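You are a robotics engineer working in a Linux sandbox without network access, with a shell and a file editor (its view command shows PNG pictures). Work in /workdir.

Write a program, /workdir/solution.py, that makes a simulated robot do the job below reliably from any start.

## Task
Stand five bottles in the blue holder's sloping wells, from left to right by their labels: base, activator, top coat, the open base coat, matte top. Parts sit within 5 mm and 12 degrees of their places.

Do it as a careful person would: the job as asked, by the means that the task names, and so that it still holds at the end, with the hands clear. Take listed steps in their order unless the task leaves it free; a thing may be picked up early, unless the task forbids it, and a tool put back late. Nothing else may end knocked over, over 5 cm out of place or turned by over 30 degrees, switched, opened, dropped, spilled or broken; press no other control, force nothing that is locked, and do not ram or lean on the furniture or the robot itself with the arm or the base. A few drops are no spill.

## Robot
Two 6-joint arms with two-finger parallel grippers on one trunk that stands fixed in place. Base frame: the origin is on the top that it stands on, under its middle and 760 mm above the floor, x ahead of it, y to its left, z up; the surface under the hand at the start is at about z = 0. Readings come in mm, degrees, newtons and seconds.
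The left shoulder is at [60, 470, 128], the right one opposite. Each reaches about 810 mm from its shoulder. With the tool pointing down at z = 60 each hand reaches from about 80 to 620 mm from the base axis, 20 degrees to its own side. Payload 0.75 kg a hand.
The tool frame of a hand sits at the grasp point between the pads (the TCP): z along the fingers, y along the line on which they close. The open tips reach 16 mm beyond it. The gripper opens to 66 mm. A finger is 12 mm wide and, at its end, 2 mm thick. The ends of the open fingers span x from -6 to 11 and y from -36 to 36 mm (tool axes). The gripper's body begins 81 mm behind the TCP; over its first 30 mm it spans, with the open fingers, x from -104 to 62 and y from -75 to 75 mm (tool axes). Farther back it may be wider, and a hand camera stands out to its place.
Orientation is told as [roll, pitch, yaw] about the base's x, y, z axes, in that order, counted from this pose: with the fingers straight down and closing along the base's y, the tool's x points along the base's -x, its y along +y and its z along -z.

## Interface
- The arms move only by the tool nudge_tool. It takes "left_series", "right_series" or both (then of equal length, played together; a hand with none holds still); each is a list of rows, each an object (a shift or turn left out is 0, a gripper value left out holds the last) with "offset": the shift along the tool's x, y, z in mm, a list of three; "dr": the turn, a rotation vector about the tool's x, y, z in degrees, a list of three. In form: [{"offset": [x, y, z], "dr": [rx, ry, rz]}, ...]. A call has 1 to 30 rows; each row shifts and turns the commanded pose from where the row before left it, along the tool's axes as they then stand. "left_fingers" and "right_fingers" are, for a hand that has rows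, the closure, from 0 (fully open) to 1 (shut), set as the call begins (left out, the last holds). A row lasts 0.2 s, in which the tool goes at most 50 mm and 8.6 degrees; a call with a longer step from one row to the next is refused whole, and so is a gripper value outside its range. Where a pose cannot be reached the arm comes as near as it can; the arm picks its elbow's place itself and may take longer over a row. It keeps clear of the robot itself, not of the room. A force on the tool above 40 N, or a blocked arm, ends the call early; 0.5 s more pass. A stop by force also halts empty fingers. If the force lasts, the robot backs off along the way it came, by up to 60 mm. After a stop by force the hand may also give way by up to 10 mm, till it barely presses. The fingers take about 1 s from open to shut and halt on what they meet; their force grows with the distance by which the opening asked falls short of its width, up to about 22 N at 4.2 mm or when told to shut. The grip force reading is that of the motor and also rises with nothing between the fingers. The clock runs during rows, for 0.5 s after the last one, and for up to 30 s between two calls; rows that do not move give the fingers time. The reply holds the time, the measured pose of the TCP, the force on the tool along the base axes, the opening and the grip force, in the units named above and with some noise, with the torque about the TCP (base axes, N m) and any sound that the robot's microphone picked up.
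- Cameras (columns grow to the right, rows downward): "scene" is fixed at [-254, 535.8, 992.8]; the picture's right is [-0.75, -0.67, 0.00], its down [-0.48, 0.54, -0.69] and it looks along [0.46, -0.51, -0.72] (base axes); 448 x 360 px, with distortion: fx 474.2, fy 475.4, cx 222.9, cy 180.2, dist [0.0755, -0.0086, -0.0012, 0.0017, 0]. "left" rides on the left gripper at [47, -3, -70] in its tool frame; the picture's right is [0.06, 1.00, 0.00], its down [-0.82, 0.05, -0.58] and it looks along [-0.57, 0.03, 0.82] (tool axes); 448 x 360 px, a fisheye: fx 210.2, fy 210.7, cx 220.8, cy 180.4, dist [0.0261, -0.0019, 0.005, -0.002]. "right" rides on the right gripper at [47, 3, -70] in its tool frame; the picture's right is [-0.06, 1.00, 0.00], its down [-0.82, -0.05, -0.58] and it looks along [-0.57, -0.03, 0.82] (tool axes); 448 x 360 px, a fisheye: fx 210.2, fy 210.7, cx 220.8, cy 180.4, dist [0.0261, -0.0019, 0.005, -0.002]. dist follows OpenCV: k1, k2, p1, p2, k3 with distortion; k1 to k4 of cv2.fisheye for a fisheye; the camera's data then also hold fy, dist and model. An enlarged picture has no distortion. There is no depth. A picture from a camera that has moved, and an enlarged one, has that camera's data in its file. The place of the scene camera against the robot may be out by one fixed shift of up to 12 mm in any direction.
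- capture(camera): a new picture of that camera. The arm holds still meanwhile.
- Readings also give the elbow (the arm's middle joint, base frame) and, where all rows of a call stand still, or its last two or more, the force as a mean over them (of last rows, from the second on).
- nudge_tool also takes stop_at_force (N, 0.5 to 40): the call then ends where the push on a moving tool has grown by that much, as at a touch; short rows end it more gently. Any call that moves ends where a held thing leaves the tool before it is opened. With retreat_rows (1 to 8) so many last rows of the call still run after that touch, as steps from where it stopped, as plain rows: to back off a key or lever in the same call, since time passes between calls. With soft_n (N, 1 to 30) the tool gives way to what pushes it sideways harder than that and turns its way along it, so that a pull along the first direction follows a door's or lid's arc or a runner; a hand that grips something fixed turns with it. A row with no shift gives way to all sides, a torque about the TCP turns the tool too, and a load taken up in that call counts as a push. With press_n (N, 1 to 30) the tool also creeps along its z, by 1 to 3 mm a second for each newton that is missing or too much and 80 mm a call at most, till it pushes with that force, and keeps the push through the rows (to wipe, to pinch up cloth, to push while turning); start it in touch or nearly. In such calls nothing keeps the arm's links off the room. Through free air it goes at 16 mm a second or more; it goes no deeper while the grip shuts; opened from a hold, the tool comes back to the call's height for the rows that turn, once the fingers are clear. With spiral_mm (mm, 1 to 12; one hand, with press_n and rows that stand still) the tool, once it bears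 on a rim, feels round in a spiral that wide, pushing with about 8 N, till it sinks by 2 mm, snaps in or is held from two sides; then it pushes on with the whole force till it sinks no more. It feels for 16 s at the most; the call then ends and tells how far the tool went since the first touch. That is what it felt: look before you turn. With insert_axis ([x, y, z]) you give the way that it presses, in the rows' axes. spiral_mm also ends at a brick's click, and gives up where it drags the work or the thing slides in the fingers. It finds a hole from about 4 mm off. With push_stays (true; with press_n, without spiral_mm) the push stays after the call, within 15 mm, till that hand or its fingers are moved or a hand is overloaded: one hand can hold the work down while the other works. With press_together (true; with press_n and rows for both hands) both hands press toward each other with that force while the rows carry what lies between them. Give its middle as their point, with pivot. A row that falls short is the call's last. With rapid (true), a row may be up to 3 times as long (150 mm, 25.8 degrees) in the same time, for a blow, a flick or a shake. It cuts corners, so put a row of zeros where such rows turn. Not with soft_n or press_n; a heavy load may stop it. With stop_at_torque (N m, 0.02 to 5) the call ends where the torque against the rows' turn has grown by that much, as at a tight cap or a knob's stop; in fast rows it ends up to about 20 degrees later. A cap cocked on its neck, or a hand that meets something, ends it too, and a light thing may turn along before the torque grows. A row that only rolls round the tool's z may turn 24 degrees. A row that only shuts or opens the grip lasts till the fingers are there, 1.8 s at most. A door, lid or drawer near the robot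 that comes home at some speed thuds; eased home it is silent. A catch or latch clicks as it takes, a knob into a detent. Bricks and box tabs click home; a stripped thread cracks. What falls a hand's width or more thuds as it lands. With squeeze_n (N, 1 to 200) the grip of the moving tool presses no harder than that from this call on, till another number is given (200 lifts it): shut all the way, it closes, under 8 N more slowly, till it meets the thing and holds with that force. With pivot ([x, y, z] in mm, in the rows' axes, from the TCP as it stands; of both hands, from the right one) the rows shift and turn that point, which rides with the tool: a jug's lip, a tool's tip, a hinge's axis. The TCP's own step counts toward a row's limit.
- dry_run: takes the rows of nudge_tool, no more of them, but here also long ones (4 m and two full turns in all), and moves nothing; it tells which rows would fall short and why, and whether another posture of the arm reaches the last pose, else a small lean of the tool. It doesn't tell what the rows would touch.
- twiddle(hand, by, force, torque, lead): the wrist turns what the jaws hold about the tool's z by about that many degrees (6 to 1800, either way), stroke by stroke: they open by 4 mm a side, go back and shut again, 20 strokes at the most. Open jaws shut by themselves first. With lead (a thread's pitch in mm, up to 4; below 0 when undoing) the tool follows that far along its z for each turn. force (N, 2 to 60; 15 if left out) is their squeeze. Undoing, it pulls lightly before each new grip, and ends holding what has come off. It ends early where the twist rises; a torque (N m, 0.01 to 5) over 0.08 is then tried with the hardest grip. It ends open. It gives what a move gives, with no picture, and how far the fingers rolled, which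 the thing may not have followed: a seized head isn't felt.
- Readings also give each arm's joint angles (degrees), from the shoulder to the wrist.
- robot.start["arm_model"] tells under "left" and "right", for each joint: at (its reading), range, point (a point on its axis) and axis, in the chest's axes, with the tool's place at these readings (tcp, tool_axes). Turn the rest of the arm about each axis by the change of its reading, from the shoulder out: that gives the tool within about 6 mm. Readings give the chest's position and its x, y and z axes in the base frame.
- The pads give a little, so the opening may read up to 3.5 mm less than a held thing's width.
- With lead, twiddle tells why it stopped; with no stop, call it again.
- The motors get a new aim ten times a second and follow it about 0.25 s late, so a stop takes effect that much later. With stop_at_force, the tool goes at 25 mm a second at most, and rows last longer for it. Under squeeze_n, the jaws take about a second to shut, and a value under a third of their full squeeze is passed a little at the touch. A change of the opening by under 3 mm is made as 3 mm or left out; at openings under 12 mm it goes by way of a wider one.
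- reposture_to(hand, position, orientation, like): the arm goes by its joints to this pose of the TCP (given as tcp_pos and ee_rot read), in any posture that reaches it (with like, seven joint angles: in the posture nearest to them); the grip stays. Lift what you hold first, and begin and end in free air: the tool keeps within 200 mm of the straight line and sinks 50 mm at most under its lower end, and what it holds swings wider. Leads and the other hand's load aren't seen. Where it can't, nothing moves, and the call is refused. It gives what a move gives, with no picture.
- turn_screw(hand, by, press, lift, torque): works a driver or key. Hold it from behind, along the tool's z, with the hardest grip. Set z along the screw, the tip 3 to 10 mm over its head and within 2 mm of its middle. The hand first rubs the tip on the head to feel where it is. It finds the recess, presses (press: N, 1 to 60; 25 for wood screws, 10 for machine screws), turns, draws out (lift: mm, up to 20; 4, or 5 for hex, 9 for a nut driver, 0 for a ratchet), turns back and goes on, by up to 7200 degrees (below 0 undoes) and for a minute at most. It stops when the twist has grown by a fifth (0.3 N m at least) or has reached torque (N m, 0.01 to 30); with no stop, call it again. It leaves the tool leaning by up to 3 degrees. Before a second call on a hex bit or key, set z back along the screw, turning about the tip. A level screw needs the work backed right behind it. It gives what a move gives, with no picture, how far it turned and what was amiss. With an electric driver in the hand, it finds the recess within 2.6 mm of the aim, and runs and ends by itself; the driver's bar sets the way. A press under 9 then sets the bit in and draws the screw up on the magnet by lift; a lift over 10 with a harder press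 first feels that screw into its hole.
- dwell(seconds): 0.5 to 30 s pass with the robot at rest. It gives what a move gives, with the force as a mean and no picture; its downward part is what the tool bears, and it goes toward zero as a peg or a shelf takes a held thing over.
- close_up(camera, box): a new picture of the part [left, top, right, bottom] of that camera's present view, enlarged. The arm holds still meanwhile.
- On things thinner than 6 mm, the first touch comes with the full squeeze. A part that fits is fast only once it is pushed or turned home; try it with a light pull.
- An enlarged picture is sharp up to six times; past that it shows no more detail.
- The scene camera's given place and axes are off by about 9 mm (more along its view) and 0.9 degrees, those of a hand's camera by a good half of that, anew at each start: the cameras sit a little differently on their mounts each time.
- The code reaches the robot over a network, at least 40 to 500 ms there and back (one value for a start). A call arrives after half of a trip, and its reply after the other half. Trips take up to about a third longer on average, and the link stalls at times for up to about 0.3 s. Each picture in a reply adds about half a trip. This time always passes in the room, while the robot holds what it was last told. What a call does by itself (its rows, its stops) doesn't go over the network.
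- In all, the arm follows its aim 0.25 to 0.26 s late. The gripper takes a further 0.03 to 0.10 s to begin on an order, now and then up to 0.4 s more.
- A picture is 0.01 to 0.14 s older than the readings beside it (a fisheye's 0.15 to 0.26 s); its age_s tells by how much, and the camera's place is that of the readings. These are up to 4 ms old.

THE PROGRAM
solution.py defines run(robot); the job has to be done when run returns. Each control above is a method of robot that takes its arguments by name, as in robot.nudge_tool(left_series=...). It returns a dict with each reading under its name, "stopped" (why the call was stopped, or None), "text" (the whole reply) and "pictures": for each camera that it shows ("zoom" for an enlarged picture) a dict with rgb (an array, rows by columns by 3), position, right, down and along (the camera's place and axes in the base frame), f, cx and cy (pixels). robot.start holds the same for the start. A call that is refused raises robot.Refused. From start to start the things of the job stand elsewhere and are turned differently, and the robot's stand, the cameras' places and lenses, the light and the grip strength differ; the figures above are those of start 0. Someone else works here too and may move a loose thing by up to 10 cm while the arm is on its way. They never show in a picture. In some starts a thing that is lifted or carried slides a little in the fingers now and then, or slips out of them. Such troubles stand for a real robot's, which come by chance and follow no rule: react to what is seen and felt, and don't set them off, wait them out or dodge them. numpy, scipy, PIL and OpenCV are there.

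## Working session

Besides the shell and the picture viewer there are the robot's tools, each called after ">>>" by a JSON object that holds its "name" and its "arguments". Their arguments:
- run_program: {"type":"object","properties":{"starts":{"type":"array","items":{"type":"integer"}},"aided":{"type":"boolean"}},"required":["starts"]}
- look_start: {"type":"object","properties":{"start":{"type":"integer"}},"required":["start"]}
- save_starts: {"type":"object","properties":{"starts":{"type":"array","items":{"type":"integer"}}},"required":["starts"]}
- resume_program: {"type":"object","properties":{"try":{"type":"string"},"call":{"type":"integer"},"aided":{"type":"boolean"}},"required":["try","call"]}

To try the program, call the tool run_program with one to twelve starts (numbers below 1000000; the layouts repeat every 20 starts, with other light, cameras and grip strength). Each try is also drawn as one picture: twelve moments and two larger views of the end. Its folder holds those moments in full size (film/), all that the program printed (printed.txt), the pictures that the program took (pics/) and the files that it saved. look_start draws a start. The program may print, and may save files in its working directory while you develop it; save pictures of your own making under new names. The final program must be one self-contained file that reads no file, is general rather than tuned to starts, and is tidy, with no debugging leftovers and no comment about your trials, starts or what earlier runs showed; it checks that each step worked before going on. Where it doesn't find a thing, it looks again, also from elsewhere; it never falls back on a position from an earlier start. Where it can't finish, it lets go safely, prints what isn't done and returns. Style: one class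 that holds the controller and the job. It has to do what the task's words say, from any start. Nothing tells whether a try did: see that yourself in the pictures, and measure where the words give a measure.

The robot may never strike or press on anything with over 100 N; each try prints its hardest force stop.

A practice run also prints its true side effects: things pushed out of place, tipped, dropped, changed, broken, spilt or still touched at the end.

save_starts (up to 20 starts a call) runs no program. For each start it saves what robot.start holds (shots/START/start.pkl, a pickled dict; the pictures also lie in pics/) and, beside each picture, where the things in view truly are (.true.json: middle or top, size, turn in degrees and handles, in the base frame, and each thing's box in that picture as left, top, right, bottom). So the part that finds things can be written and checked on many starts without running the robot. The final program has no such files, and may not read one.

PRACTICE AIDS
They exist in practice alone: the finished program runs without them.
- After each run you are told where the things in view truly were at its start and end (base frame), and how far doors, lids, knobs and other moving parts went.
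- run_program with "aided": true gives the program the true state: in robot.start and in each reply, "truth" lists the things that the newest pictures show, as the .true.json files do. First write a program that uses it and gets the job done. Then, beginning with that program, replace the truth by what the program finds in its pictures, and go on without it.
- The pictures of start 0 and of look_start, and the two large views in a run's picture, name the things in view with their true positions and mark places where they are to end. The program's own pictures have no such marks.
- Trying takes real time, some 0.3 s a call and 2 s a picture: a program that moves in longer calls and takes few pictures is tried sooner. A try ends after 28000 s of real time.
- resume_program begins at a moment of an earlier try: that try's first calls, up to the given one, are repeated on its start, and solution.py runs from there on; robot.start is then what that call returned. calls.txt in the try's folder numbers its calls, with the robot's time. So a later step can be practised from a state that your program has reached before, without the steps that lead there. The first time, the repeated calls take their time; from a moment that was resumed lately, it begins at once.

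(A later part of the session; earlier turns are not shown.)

>>> {"name": "run_program", "arguments": {"starts": [1610,1611,1612,1613,1614,1615,1616,1617,1618,1619]}}

```text
start 1610: the program ran to its end; ended at 366 s after 229 calls; force stops 0; side effects: none; picture: runs/024_start1610/film.png
truly, at the start (base frame, mm): dip base bottle middle [219.0, 8.0, 26.0], turned -54.0 degrees; activator bottle middle [220.0, -162.0, 26.0], turned -101.0 degrees; top coat bottle middle [304.0, 49.0, 26.0], turned -58.0 degrees; base coat gel bottle middle [282.0, -220.0, 26.0], turned -99.0 degrees; matte top coat bottle middle [217.0, -88.0, 26.0], turned -75.0 degrees; top coat brush cap middle [304.0, 49.0, 42.0], turned -58.0 degrees; lilac powder lid middle [325.0, 125.0, 28.0], turned -75.0 degrees; white powder lid middle [415.0, 135.0, 28.0], turned -65.0 degrees; dip base brush cap middle [219.0, 8.0, 42.0], turned -54.0 degrees; lilac powder jar middle [325.0, 125.0, 15.0], turned -75.0 degrees; white powder jar middle [415.0, 135.0, 15.0], turned -65.0 degrees; activator brush cap middle [220.0, -162.0, 42.0], turned -101.0 degrees; buffing block middle [235.0, 165.0, 13.0], turned -102.0 degrees; matte top coat brush cap middle [217.0, -88.0, 40.0], turned -75.0 degrees; dip tray middle [325.0, 225.0, 8.0], turned -10.0 degrees; gold-stand nail tip middle [236.0, -316.0, 36.0], turned -28.0 degrees
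truly, at the end (base frame, mm): dip base bottle middle [404.0, -17.0, 35.0], turned -89.0 degrees; activator bottle middle [427.0, -60.0, 35.0], turned -93.0 degrees; top coat bottle middle [403.0, -100.0, 35.0], turned -91.0 degrees; base coat gel bottle middle [426.0, -140.0, 35.0], turned -92.0 degrees; matte top coat bottle middle [403.0, -182.0, 35.0], turned -92.0 degrees; silver-stand nail tip middle [229.0, -375.0, 36.0], turned -10.0 degrees; gold-stand nail tip middle [236.0, -316.0, 36.0], turned -28.0 degrees; blue-stand nail tip middle [246.0, -435.0, 36.0], turned 5.0 degrees; green-stand nail tip middle [311.0, -346.0, 36.0], turned -20.0 degrees; black-stand nail tip middle [326.0, -410.0, 36.0], turned 10.0 degrees; sanding bit middle [315.0, 341.0, 23.0], turned to 0.0 degrees (shut 0.0, open 360.0); silver tip stand middle [228.0, -375.0, 18.0], turned -10.0 degrees; cordless nail drill middle [315.0, 420.0, 23.0], turned -90.0 degrees; gold tip stand middle [235.0, -315.0, 18.0], turned -28.0 degrees; emery board middle [215.0, 330.0, 2.0], turned -87.0 degrees; blue tip stand middle [245.0, -435.0, 18.0], turned 5.0 degrees
truly, parts that move: drill switch slides from 0 (shut) to 8 (open) mm: -0 at the start, -0 to -0 on the way, -0 at the end; sanding bit turns from 0 (shut) to 360 (open) degrees: 0 at the start, 0 to 0 on the way, 0 at the end
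All five bottles are in.

start 1611: the program ran to its end; ended at 268 s after 217 calls; force stops 0; side effects: none; picture: runs/024_start1611/film.png
truly, at the start (base frame, mm): dip base bottle middle [238.0, 37.0, 26.0], turned -18.0 degrees; activator bottle middle [223.0, -117.0, 26.0], turned -97.0 degrees; top coat bottle middle [310.0, 89.0, 26.0], turned -60.0 degrees; base coat gel bottle middle [266.0, -194.0, 26.0], turned -99.0 degrees; matte top coat bottle middle [207.0, -47.0, 26.0], turned -48.0 degrees; top coat brush cap middle [310.0, 89.0, 42.0], turned -60.0 degrees; dip base brush cap middle [238.0, 37.0, 42.0], turned -18.0 degrees; lilac powder lid middle [325.0, 175.0, 28.0], turned -75.0 degrees; white powder lid middle [415.0, 185.0, 28.0], turned -65.0 degrees; activator brush cap middle [223.0, -117.0, 42.0], turned -97.0 degrees; lilac powder jar middle [325.0, 175.0, 15.0], turned -75.0 degrees; matte top coat brush cap middle [207.0, -47.0, 40.0], turned -48.0 degrees; glitter finger rest middle [319.0, -48.0, 11.0], turned -90.0 degrees; hexagon bottle holder middle [412.0, -50.0, 15.0], turned -90.0 degrees; white powder jar middle [415.0, 185.0, 15.0], turned -65.0 degrees; base coat gel brush cap middle [335.0, -112.0, 9.0], turned 9.0 degrees
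truly, at the end (base frame, mm): dip base bottle middle [404.0, 32.0, 35.0], turned -97.0 degrees; activator bottle middle [427.0, -10.0, 35.0], turned -90.0 degrees; top coat bottle middle [403.0, -50.0, 35.0], turned -87.0 degrees; base coat gel bottle middle [426.0, -90.0, 35.0], turned -88.0 degrees; matte top coat bottle middle [403.0, -132.0, 35.0], turned -92.0 degrees; blue-stand nail tip middle [246.0, -385.0, 36.0], turned 5.0 degrees; silver-stand nail tip middle [229.0, -325.0, 36.0], turned -10.0 degrees; black-stand nail tip middle [326.0, -360.0, 36.0], turned 10.0 degrees; green-stand nail tip middle [311.0, -296.0, 36.0], turned -20.0 degrees; blue tip stand middle [245.0, -385.0, 18.0], turned 5.0 degrees; gold-stand nail tip middle [236.0, -266.0, 36.0], turned -28.0 degrees; silver tip stand middle [228.0, -325.0, 18.0], turned -10.0 degrees; emery board middle [215.0, 380.0, 2.0], turned -87.0 degrees; black tip stand middle [325.0, -360.0, 18.0], turned 10.0 degrees; green tip stand middle [310.0, -295.0, 18.0], turned -20.0 degrees; gold tip stand middle [235.0, -265.0, 18.0], turned -28.0 degrees
truly, parts that move: sanding bit turns from 0 (shut) to 360 (open) degrees: 0 at the start, 0 to 0 on the way, 0 at the end; drill switch slides from 0 (shut) to 8 (open) mm: -0 at the start, -0 to -0 on the way, -0 at the end
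All five bottles are in.

start 1612: the program ran to its end; ended at 291 s after 207 calls; force stops 0; side effects: none; picture: runs/024_start1612/film.png
truly, at the start (base frame, mm): dip base bottle middle [239.0, 73.0, 26.0], turned -48.0 degrees; activator bottle middle [202.0, -68.0, 26.0], turned -76.0 degrees; top coat bottle middle [301.0, 131.0, 26.0], turned -71.0 degrees; base coat gel bottle middle [283.0, -160.0, 26.0], turned -91.0 degrees; matte top coat bottle middle [213.0, 15.0, 26.0], turned -69.0 degrees; top coat brush cap middle [301.0, 131.0, 42.0], turned -71.0 degrees; lilac powder lid middle [325.0, 225.0, 28.0], turned -75.0 degrees; white powder lid middle [415.0, 235.0, 28.0], turned -65.0 degrees; green-stand nail tip middle [311.0, -246.0, 36.0], turned -20.0 degrees; gold-stand nail tip middle [236.0, -216.0, 36.0], turned -28.0 degrees; activator brush cap middle [202.0, -68.0, 42.0], turned -76.0 degrees; lilac powder jar middle [325.0, 225.0, 15.0], turned -75.0 degrees; white powder jar middle [415.0, 235.0, 15.0], turned -65.0 degrees; base coat gel brush cap middle [341.0, -70.0, 9.0], turned 16.0 degrees; teal marble ink brush cap middle [435.0, -265.0, 40.0], turned -115.0 degrees; green tip stand middle [310.0, -245.0, 18.0], turned -20.0 degrees
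truly, at the end (base frame, mm): dip base bottle middle [404.0, 82.0, 35.0], turned -93.0 degrees; activator bottle middle [427.0, 40.0, 35.0], turned -90.0 degrees; top coat bottle middle [403.0, 0.0, 35.0], turned -96.0 degrees; base coat gel bottle middle [426.0, -40.0, 35.0], turned -90.0 degrees; matte top coat bottle middle [403.0, -82.0, 35.0], turned -92.0 degrees; blue-stand nail tip middle [246.0, -335.0, 36.0], turned 5.0 degrees; silver-stand nail tip middle [229.0, -275.0, 36.0], turned -10.0 degrees; black-stand nail tip middle [326.0, -310.0, 36.0], turned 10.0 degrees; blue tip stand middle [245.0, -335.0, 18.0], turned 5.0 degrees; emery board middle [215.0, 430.0, 2.0], turned -87.0 degrees; buffing block middle [235.0, 265.0, 13.0], turned -102.0 degrees; dip tray middle [325.0, 325.0, 8.0], turned -10.0 degrees; silver tip stand middle [228.0, -275.0, 18.0], turned -10.0 degrees; green-stand nail tip middle [311.0, -246.0, 36.0], turned -20.0 degrees; nail art brush middle [215.0, -456.0, 4.0], turned 86.0 degrees; black tip stand middle [325.0, -310.0, 18.0], turned 10.0 degrees
truly, parts that move: sanding bit turns from 0 (shut) to 360 (open) degrees: 0 at the start, 0 to 0 on the way, 0 at the end
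All five bottles are in.

start 1613: the program ran to its end; ended at 288 s after 211 calls; force stops 0; side effects: none; picture: runs/024_start1613/film.png
truly, at the start (base frame, mm): dip base bottle middle [213.0, -24.0, 26.0], turned -52.0 degrees; activator bottle middle [210.0, -162.0, 26.0], turned -90.0 degrees; top coat bottle middle [310.0, 50.0, 26.0], turned -65.0 degrees; base coat gel bottle middle [287.0, -254.0, 26.0], turned -90.0 degrees; matte top coat bottle middle [204.0, -105.0, 26.0], turned -62.0 degrees; top coat brush cap middle [310.0, 50.0, 42.0], turned -65.0 degrees; dip base brush cap middle [213.0, -24.0, 42.0], turned -52.0 degrees; matte top coat brush cap middle [204.0, -105.0, 40.0], turned -62.0 degrees; lilac powder lid middle [325.0, 125.0, 28.0], turned -75.0 degrees; glitter finger rest middle [319.0, -98.0, 11.0], turned -90.0 degrees; lilac powder jar middle [325.0, 125.0, 15.0], turned -75.0 degrees; activator brush cap middle [210.0, -162.0, 42.0], turned -90.0 degrees; green-stand nail tip middle [311.0, -346.0, 36.0], turned -20.0 degrees; gold-stand nail tip middle [236.0, -316.0, 36.0], turned -28.0 degrees; black-stand nail tip middle [326.0, -410.0, 36.0], turned 10.0 degrees; silver-stand nail tip middle [229.0, -375.0, 36.0], turned -10.0 degrees
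truly, at the end (base frame, mm): dip base bottle middle [404.0, -18.0, 35.0], turned -90.0 degrees; activator bottle middle [427.0, -60.0, 35.0], turned -90.0 degrees; top coat bottle middle [403.0, -100.0, 35.0], turned -90.0 degrees; base coat gel bottle middle [426.0, -140.0, 35.0], turned -91.0 degrees; matte top coat bottle middle [403.0, -182.0, 35.0], turned -93.0 degrees; silver-stand nail tip middle [229.0, -375.0, 36.0], turned -10.0 degrees; gold-stand nail tip middle [236.0, -316.0, 36.0], turned -28.0 degrees; blue-stand nail tip middle [246.0, -435.0, 36.0], turned 5.0 degrees; green-stand nail tip middle [311.0, -346.0, 36.0], turned -20.0 degrees; black-stand nail tip middle [326.0, -410.0, 36.0], turned 10.0 degrees; silver tip stand middle [228.0, -375.0, 18.0], turned -10.0 degrees; gold tip stand middle [235.0, -315.0, 18.0], turned -28.0 degrees; emery board middle [215.0, 330.0, 2.0], turned -87.0 degrees; cordless nail drill middle [315.0, 420.0, 23.0], turned -90.0 degrees; blue tip stand middle [245.0, -435.0, 18.0], turned 5.0 degrees; green tip stand middle [310.0, -345.0, 18.0], turned -20.0 degrees
truly, parts that move: drill switch slides from 0 (shut) to 8 (open) mm: -0 at the start, -0 to -0 on the way, -0 at the end; sanding bit turns from 0 (shut) to 360 (open) degrees: 0 at the start, 0 to 0 on the way, 0 at the end
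All five bottles are in.

start 1614: the program ran to its end; ended at 264 s after 213 calls; force stops 0; side effects: none; picture: runs/024_start1614/film.png
truly, at the start (base frame, mm): dip base bottle middle [224.0, 95.0, 26.0], turned -12.0 degrees; activator bottle middle [202.0, -54.0, 26.0], turned -83.0 degrees; top coat bottle middle [313.0, 126.0, 26.0], turned -56.0 degrees; base coat gel bottle middle [294.0, -140.0, 26.0], turned -93.0 degrees; matte top coat bottle middle [207.0, 14.0, 26.0], turned -38.0 degrees; top coat brush cap middle [313.0, 126.0, 42.0], turned -56.0 degrees; dip base brush cap middle [224.0, 95.0, 42.0], turned -12.0 degrees; lilac powder lid middle [325.0, 225.0, 28.0], turned -75.0 degrees; green-stand nail tip middle [311.0, -246.0, 36.0], turned -20.0 degrees; gold-stand nail tip middle [236.0, -216.0, 36.0], turned -28.0 degrees; activator brush cap middle [202.0, -54.0, 42.0], turned -83.0 degrees; lilac powder jar middle [325.0, 225.0, 15.0], turned -75.0 degrees; base coat gel brush cap middle [354.0, -52.0, 9.0], turned 15.0 degrees; white powder lid middle [415.0, 235.0, 28.0], turned -65.0 degrees; teal marble ink brush cap middle [435.0, -265.0, 40.0], turned -115.0 degrees; green tip stand middle [310.0, -245.0, 18.0], turned -20.0 degrees
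truly, at the end (base frame, mm): dip base bottle middle [404.0, 82.0, 35.0], turned -91.0 degrees; activator bottle middle [427.0, 41.0, 35.0], turned -98.0 degrees; top coat bottle middle [403.0, 0.0, 35.0], turned -94.0 degrees; base coat gel bottle middle [426.0, -40.0, 35.0], turned -93.0 degrees; matte top coat bottle middle [403.0, -82.0, 35.0], turned -90.0 degrees; blue-stand nail tip middle [246.0, -335.0, 36.0], turned 5.0 degrees; silver-stand nail tip middle [229.0, -275.0, 36.0], turned -10.0 degrees; black-stand nail tip middle [326.0, -310.0, 36.0], turned 10.0 degrees; emery board middle [215.0, 430.0, 2.0], turned -87.0 degrees; blue tip stand middle [245.0, -335.0, 18.0], turned 5.0 degrees; buffing block middle [235.0, 265.0, 13.0], turned -102.0 degrees; dip tray middle [325.0, 325.0, 8.0], turned -10.0 degrees; silver tip stand middle [228.0, -275.0, 18.0], turned -10.0 degrees; green-stand nail tip middle [311.0, -246.0, 36.0], turned -20.0 degrees; gold-stand nail tip middle [236.0, -216.0, 36.0], turned -28.0 degrees; black tip stand middle [325.0, -310.0, 18.0], turned 10.0 degrees
truly, parts that move: sanding bit turns from 0 (shut) to 360 (open) degrees: 0 at the start, 0 to 0 on the way, 0 at the end; drill switch slides from 0 (shut) to 8 (open) mm: -0 at the start, -0 to -0 on the way, -0 at the end
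All five bottles are in.

start 1615: the program ran to its end; ended at 262 s after 219 calls; force stops 0; side effects: none; picture: runs/024_start1615/film.png
truly, at the start (base frame, mm): dip base bottle middle [214.0, 78.0, 26.0], turned -59.0 degrees; activator bottle middle [217.0, -79.0, 26.0], turned -111.0 degrees; top coat bottle middle [298.0, 142.0, 26.0], turned -33.0 degrees; base coat gel bottle middle [290.0, -152.0, 26.0], turned -89.0 degrees; matte top coat bottle middle [203.0, -2.0, 26.0], turned -36.0 degrees; top coat brush cap middle [298.0, 142.0, 42.0], turned -33.0 degrees; activator brush cap middle [217.0, -79.0, 42.0], turned -111.0 degrees; lilac powder lid middle [325.0, 225.0, 28.0], turned -75.0 degrees; dip base brush cap middle [214.0, 78.0, 42.0], turned -59.0 degrees; base coat gel brush cap middle [345.0, -61.0, 9.0], turned 18.0 degrees; lilac powder jar middle [325.0, 225.0, 15.0], turned -75.0 degrees; green-stand nail tip middle [311.0, -246.0, 36.0], turned -20.0 degrees; gold-stand nail tip middle [236.0, -216.0, 36.0], turned -28.0 degrees; white powder lid middle [415.0, 235.0, 28.0], turned -65.0 degrees; matte top coat brush cap middle [203.0, -2.0, 40.0], turned -36.0 degrees; teal marble ink brush cap middle [435.0, -265.0, 40.0], turned -115.0 degrees
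truly, at the end (base frame, mm): dip base bottle middle [403.0, 83.0, 35.0], turned -87.0 degrees; activator bottle middle [426.0, 41.0, 35.0], turned -86.0 degrees; top coat bottle middle [402.0, 0.0, 35.0], turned -87.0 degrees; base coat gel bottle middle [426.0, -40.0, 35.0], turned -88.0 degrees; matte top coat bottle middle [403.0, -82.0, 35.0], turned -88.0 degrees; blue-stand nail tip middle [246.0, -335.0, 36.0], turned 5.0 degrees; silver-stand nail tip middle [229.0, -275.0, 36.0], turned -10.0 degrees; black-stand nail tip middle [326.0, -310.0, 36.0], turned 10.0 degrees; blue tip stand middle [245.0, -335.0, 18.0], turned 5.0 degrees; silver tip stand middle [228.0, -275.0, 18.0], turned -10.0 degrees; green-stand nail tip middle [311.0, -246.0, 36.0], turned -20.0 degrees; buffing block middle [235.0, 265.0, 13.0], turned -102.0 degrees; gold-stand nail tip middle [236.0, -216.0, 36.0], turned -28.0 degrees; emery board middle [215.0, 430.0, 2.0], turned -87.0 degrees; black tip stand middle [325.0, -310.0, 18.0], turned 10.0 degrees; dip tray middle [325.0, 325.0, 8.0], turned -10.0 degrees
truly, parts that move: sanding bit turns from 0 (shut) to 360 (open) degrees: 0 at the start, 0 to 0 on the way, 0 at the end
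All five bottles are in.

start 1616: the program ran to its end; ended at 292 s after 217 calls; force stops 0; side effects: none; picture: runs/024_start1616/film.png
truly, at the start (base frame, mm): dip base bottle middle [212.0, 114.0, 26.0], turned -57.0 degrees; activator bottle middle [208.0, -58.0, 26.0], turned -119.0 degrees; top coat bottle middle [303.0, 142.0, 26.0], turned -68.0 degrees; base coat gel bottle middle [279.0, -158.0, 26.0], turned -75.0 degrees; matte top coat bottle middle [218.0, 10.0, 26.0], turned -46.0 degrees; top coat brush cap middle [303.0, 142.0, 42.0], turned -68.0 degrees; dip base brush cap middle [212.0, 114.0, 42.0], turned -57.0 degrees; activator brush cap middle [208.0, -58.0, 42.0], turned -119.0 degrees; base coat gel brush cap middle [310.0, -56.0, 9.0], turned 32.0 degrees; lilac powder lid middle [325.0, 225.0, 28.0], turned -75.0 degrees; matte top coat brush cap middle [218.0, 10.0, 40.0], turned -46.0 degrees; green-stand nail tip middle [311.0, -246.0, 36.0], turned -20.0 degrees; gold-stand nail tip middle [236.0, -216.0, 36.0], turned -28.0 degrees; lilac powder jar middle [325.0, 225.0, 15.0], turned -75.0 degrees; glitter finger rest middle [319.0, 2.0, 11.0], turned -90.0 degrees; white powder lid middle [415.0, 235.0, 28.0], turned -65.0 degrees
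truly, at the end (base frame, mm): dip base bottle middle [404.0, 83.0, 35.0], turned -90.0 degrees; activator bottle middle [427.0, 40.0, 35.0], turned -87.0 degrees; top coat bottle middle [403.0, 0.0, 35.0], turned -92.0 degrees; base coat gel bottle middle [426.0, -40.0, 35.0], turned -90.0 degrees; matte top coat bottle middle [403.0, -82.0, 35.0], turned -88.0 degrees; blue-stand nail tip middle [246.0, -335.0, 36.0], turned 5.0 degrees; silver-stand nail tip middle [229.0, -275.0, 36.0], turned -10.0 degrees; blue tip stand middle [245.0, -335.0, 18.0], turned 5.0 degrees; black-stand nail tip middle [326.0, -310.0, 36.0], turned 10.0 degrees; emery board middle [215.0, 430.0, 2.0], turned -87.0 degrees; buffing block middle [235.0, 265.0, 13.0], turned -102.0 degrees; nail art brush middle [215.0, -456.0, 4.0], turned 86.0 degrees; dip tray middle [325.0, 325.0, 8.0], turned -10.0 degrees; silver tip stand middle [228.0, -275.0, 18.0], turned -10.0 degrees; green-stand nail tip middle [311.0, -246.0, 36.0], turned -20.0 degrees; black tip stand middle [325.0, -310.0, 18.0], turned 10.0 degrees
truly, parts that move: sanding bit turns from 0 (shut) to 360 (open) degrees: 0 at the start, 0 to 0 on the way, 0 at the end
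All five bottles are in.

start 1617: the program ran to its end; ended at 292 s after 209 calls; force stops 0; side effects: none; picture: runs/024_start1617/film.png
truly, at the start (base frame, mm): dip base bottle middle [245.0, 90.0, 26.0], turned -58.0 degrees; activator bottle middle [223.0, -76.0, 26.0], turned -88.0 degrees; top coat bottle middle [319.0, 148.0, 26.0], turned -58.0 degrees; base coat gel bottle middle [292.0, -146.0, 26.0], turned -89.0 degrees; matte top coat bottle middle [207.0, 21.0, 26.0], turned -65.0 degrees; top coat brush cap middle [319.0, 148.0, 42.0], turned -58.0 degrees; dip base brush cap middle [245.0, 90.0, 42.0], turned -58.0 degrees; activator brush cap middle [223.0, -76.0, 42.0], turned -88.0 degrees; green-stand nail tip middle [311.0, -246.0, 36.0], turned -20.0 degrees; gold-stand nail tip middle [236.0, -216.0, 36.0], turned -28.0 degrees; matte top coat brush cap middle [207.0, 21.0, 40.0], turned -65.0 degrees; lilac powder lid middle [325.0, 225.0, 28.0], turned -75.0 degrees; base coat gel brush cap middle [347.0, -55.0, 9.0], turned 18.0 degrees; teal marble ink brush cap middle [435.0, -265.0, 40.0], turned -115.0 degrees; green tip stand middle [310.0, -245.0, 18.0], turned -20.0 degrees; lilac powder jar middle [325.0, 225.0, 15.0], turned -75.0 degrees
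truly, at the end (base frame, mm): dip base bottle middle [404.0, 83.0, 35.0], turned -90.0 degrees; activator bottle middle [427.0, 40.0, 35.0], turned -89.0 degrees; top coat bottle middle [403.0, 0.0, 35.0], turned -88.0 degrees; base coat gel bottle middle [426.0, -40.0, 35.0], turned -85.0 degrees; matte top coat bottle middle [403.0, -82.0, 35.0], turned -93.0 degrees; blue-stand nail tip middle [246.0, -335.0, 36.0], turned 5.0 degrees; silver-stand nail tip middle [229.0, -275.0, 36.0], turned -10.0 degrees; black-stand nail tip middle [326.0, -310.0, 36.0], turned 10.0 degrees; blue tip stand middle [245.0, -335.0, 18.0], turned 5.0 degrees; silver tip stand middle [228.0, -275.0, 18.0], turned -10.0 degrees; green-stand nail tip middle [311.0, -246.0, 36.0], turned -20.0 degrees; gold-stand nail tip middle [236.0, -216.0, 36.0], turned -28.0 degrees; black tip stand middle [325.0, -310.0, 18.0], turned 10.0 degrees; nail art brush middle [215.0, -456.0, 4.0], turned 86.0 degrees; lilac powder lid middle [325.0, 225.0, 28.0], turned -75.0 degrees; green tip stand middle [310.0, -245.0, 18.0], turned -20.0 degrees
truly, parts that move: sanding bit turns from 0 (shut) to 360 (open) degrees: 0 at the start, 0 to 0 on the way, 0 at the end
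All five bottles are in.

start 1618: the program ran to its end; ended at 294 s after 221 calls; force stops 0; side effects: none; picture: runs/024_start1618/film.png
truly, at the start (base frame, mm): dip base bottle middle [233.0, 94.0, 26.0], turned -36.0 degrees; activator bottle middle [214.0, -62.0, 26.0], turned -121.0 degrees; top coat bottle middle [319.0, 148.0, 26.0], turned -58.0 degrees; base coat gel bottle middle [294.0, -140.0, 26.0], turned -93.0 degrees; matte top coat bottle middle [214.0, 35.0, 26.0], turned -73.0 degrees; top coat brush cap middle [319.0, 148.0, 42.0], turned -58.0 degrees; lilac powder lid middle [325.0, 225.0, 28.0], turned -75.0 degrees; white powder lid middle [415.0, 235.0, 28.0], turned -65.0 degrees; lilac powder jar middle [325.0, 225.0, 15.0], turned -75.0 degrees; white powder jar middle [415.0, 235.0, 15.0], turned -65.0 degrees; activator brush cap middle [214.0, -62.0, 42.0], turned -121.0 degrees; dip base brush cap middle [233.0, 94.0, 42.0], turned -36.0 degrees; base coat gel brush cap middle [354.0, -52.0, 9.0], turned 15.0 degrees; green-stand nail tip middle [311.0, -246.0, 36.0], turned -20.0 degrees; glitter finger rest middle [319.0, 2.0, 11.0], turned -90.0 degrees; gold-stand nail tip middle [236.0, -216.0, 36.0], turned -28.0 degrees
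truly, at the end (base frame, mm): dip base bottle middle [404.0, 83.0, 35.0], turned -86.0 degrees; activator bottle middle [427.0, 40.0, 35.0], turned -91.0 degrees; top coat bottle middle [403.0, 0.0, 35.0], turned -92.0 degrees; base coat gel bottle middle [426.0, -40.0, 35.0], turned -90.0 degrees; matte top coat bottle middle [403.0, -82.0, 35.0], turned -92.0 degrees; blue-stand nail tip middle [246.0, -335.0, 36.0], turned 5.0 degrees; silver-stand nail tip middle [229.0, -275.0, 36.0], turned -10.0 degrees; emery board middle [215.0, 430.0, 2.0], turned -87.0 degrees; black-stand nail tip middle [326.0, -310.0, 36.0], turned 10.0 degrees; blue tip stand middle [245.0, -335.0, 18.0], turned 5.0 degrees; nail art brush middle [215.0, -456.0, 4.0], turned 86.0 degrees; dip tray middle [325.0, 325.0, 8.0], turned -10.0 degrees; buffing block middle [235.0, 265.0, 13.0], turned -102.0 degrees; silver tip stand middle [228.0, -275.0, 18.0], turned -10.0 degrees; black tip stand middle [325.0, -310.0, 18.0], turned 10.0 degrees; green-stand nail tip middle [311.0, -246.0, 36.0], turned -20.0 degrees
truly, parts that move: sanding bit turns from 0 (shut) to 360 (open) degrees: 0 at the start, 0 to 0 on the way, 0 at the end; drill switch slides from 0 (shut) to 8 (open) mm: -0 at the start, -0 to -0 on the way, -0 at the end
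All five bottles are in.

start 1619: the program ran to its end; ended at 293 s after 219 calls; force stops 0; side effects: none; picture: runs/024_start1619/film.png
truly, at the start (base frame, mm): dip base bottle middle [244.0, -9.0, 26.0], turned -50.0 degrees; activator bottle middle [219.0, -167.0, 26.0], turned -98.0 degrees; top coat bottle middle [291.0, 52.0, 26.0], turned -50.0 degrees; base coat gel bottle middle [294.0, -240.0, 26.0], turned -93.0 degrees; matte top coat bottle middle [203.0, -102.0, 26.0], turned -58.0 degrees; top coat brush cap middle [291.0, 52.0, 42.0], turned -50.0 degrees; dip base brush cap middle [244.0, -9.0, 42.0], turned -50.0 degrees; matte top coat brush cap middle [203.0, -102.0, 40.0], turned -58.0 degrees; lilac powder lid middle [325.0, 125.0, 28.0], turned -75.0 degrees; lilac powder jar middle [325.0, 125.0, 15.0], turned -75.0 degrees; glitter finger rest middle [319.0, -98.0, 11.0], turned -90.0 degrees; activator brush cap middle [219.0, -167.0, 42.0], turned -98.0 degrees; white powder lid middle [415.0, 135.0, 28.0], turned -65.0 degrees; hexagon bottle holder middle [412.0, -100.0, 15.0], turned -90.0 degrees; buffing block middle [235.0, 165.0, 13.0], turned -102.0 degrees; white powder jar middle [415.0, 135.0, 15.0], turned -65.0 degrees
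truly, at the end (base frame, mm): dip base bottle middle [404.0, -17.0, 35.0], turned -86.0 degrees; activator bottle middle [427.0, -60.0, 35.0], turned -90.0 degrees; top coat bottle middle [403.0, -100.0, 35.0], turned -91.0 degrees; base coat gel bottle middle [426.0, -140.0, 35.0], turned -88.0 degrees; matte top coat bottle middle [403.0, -182.0, 35.0], turned -90.0 degrees; silver-stand nail tip middle [229.0, -375.0, 36.0], turned -10.0 degrees; blue-stand nail tip middle [246.0, -435.0, 36.0], turned 5.0 degrees; gold-stand nail tip middle [236.0, -316.0, 36.0], turned -28.0 degrees; green-stand nail tip middle [311.0, -346.0, 36.0], turned -20.0 degrees; black-stand nail tip middle [326.0, -410.0, 36.0], turned 10.0 degrees; silver tip stand middle [228.0, -375.0, 18.0], turned -10.0 degrees; sanding bit middle [315.0, 341.0, 23.0], turned to 0.0 degrees (shut 0.0, open 360.0); cordless nail drill middle [315.0, 420.0, 23.0], turned -90.0 degrees; blue tip stand middle [245.0, -435.0, 18.0], turned 5.0 degrees; gold tip stand middle [235.0, -315.0, 18.0], turned -28.0 degrees; emery board middle [215.0, 330.0, 2.0], turned -87.0 degrees
truly, parts that move: drill switch slides from 0 (shut) to 8 (open) mm: -0 at the start, -0 to -0 on the way, -0 at the end; sanding bit turns from 0 (shut) to 360 (open) degrees: 0 at the start, 0 to 0 on the way, 0 at the end; dust collector switch turns from -12 (shut) to 12 (open) degrees: -12 at the start, -12 to -12 on the way, -12 at the end
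All five bottles are in.
```

View /workdir/runs/024_start1610/film.png

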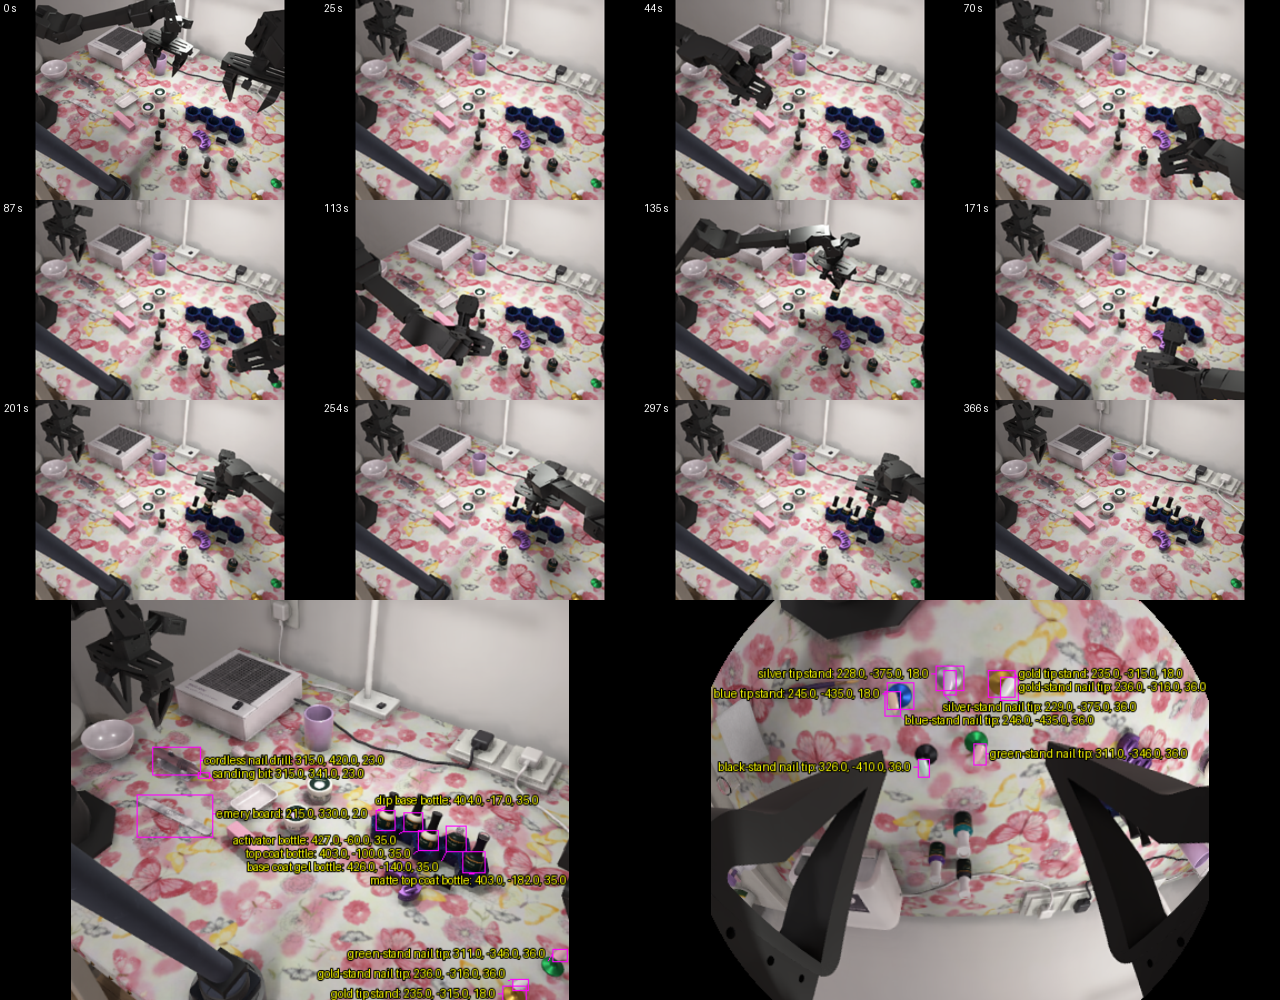

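```bash
cd /workdir; cmp main23.py solution.py && echo "solution.py is the tested file"; cat runs/02[34]_start*/printed.txt | sort | uniq -c; grep -n "^import\|^from\|^class\|^def run" solution.py; grep -nic "debug\|trial\|pickle\|truth" solution.py
```

```text
solution.py is the tested file
     20 All five bottles are in.
6:from types import SimpleNamespace as Record
8:import cv2
9:import numpy as np
10:from numpy.linalg import inv, norm
11:from PIL import Image, ImageDraw, ImageFont
12:from scipy.spatial.transform import Rotation
170:class BottleRacker:
1273:def run(robot):
0
```

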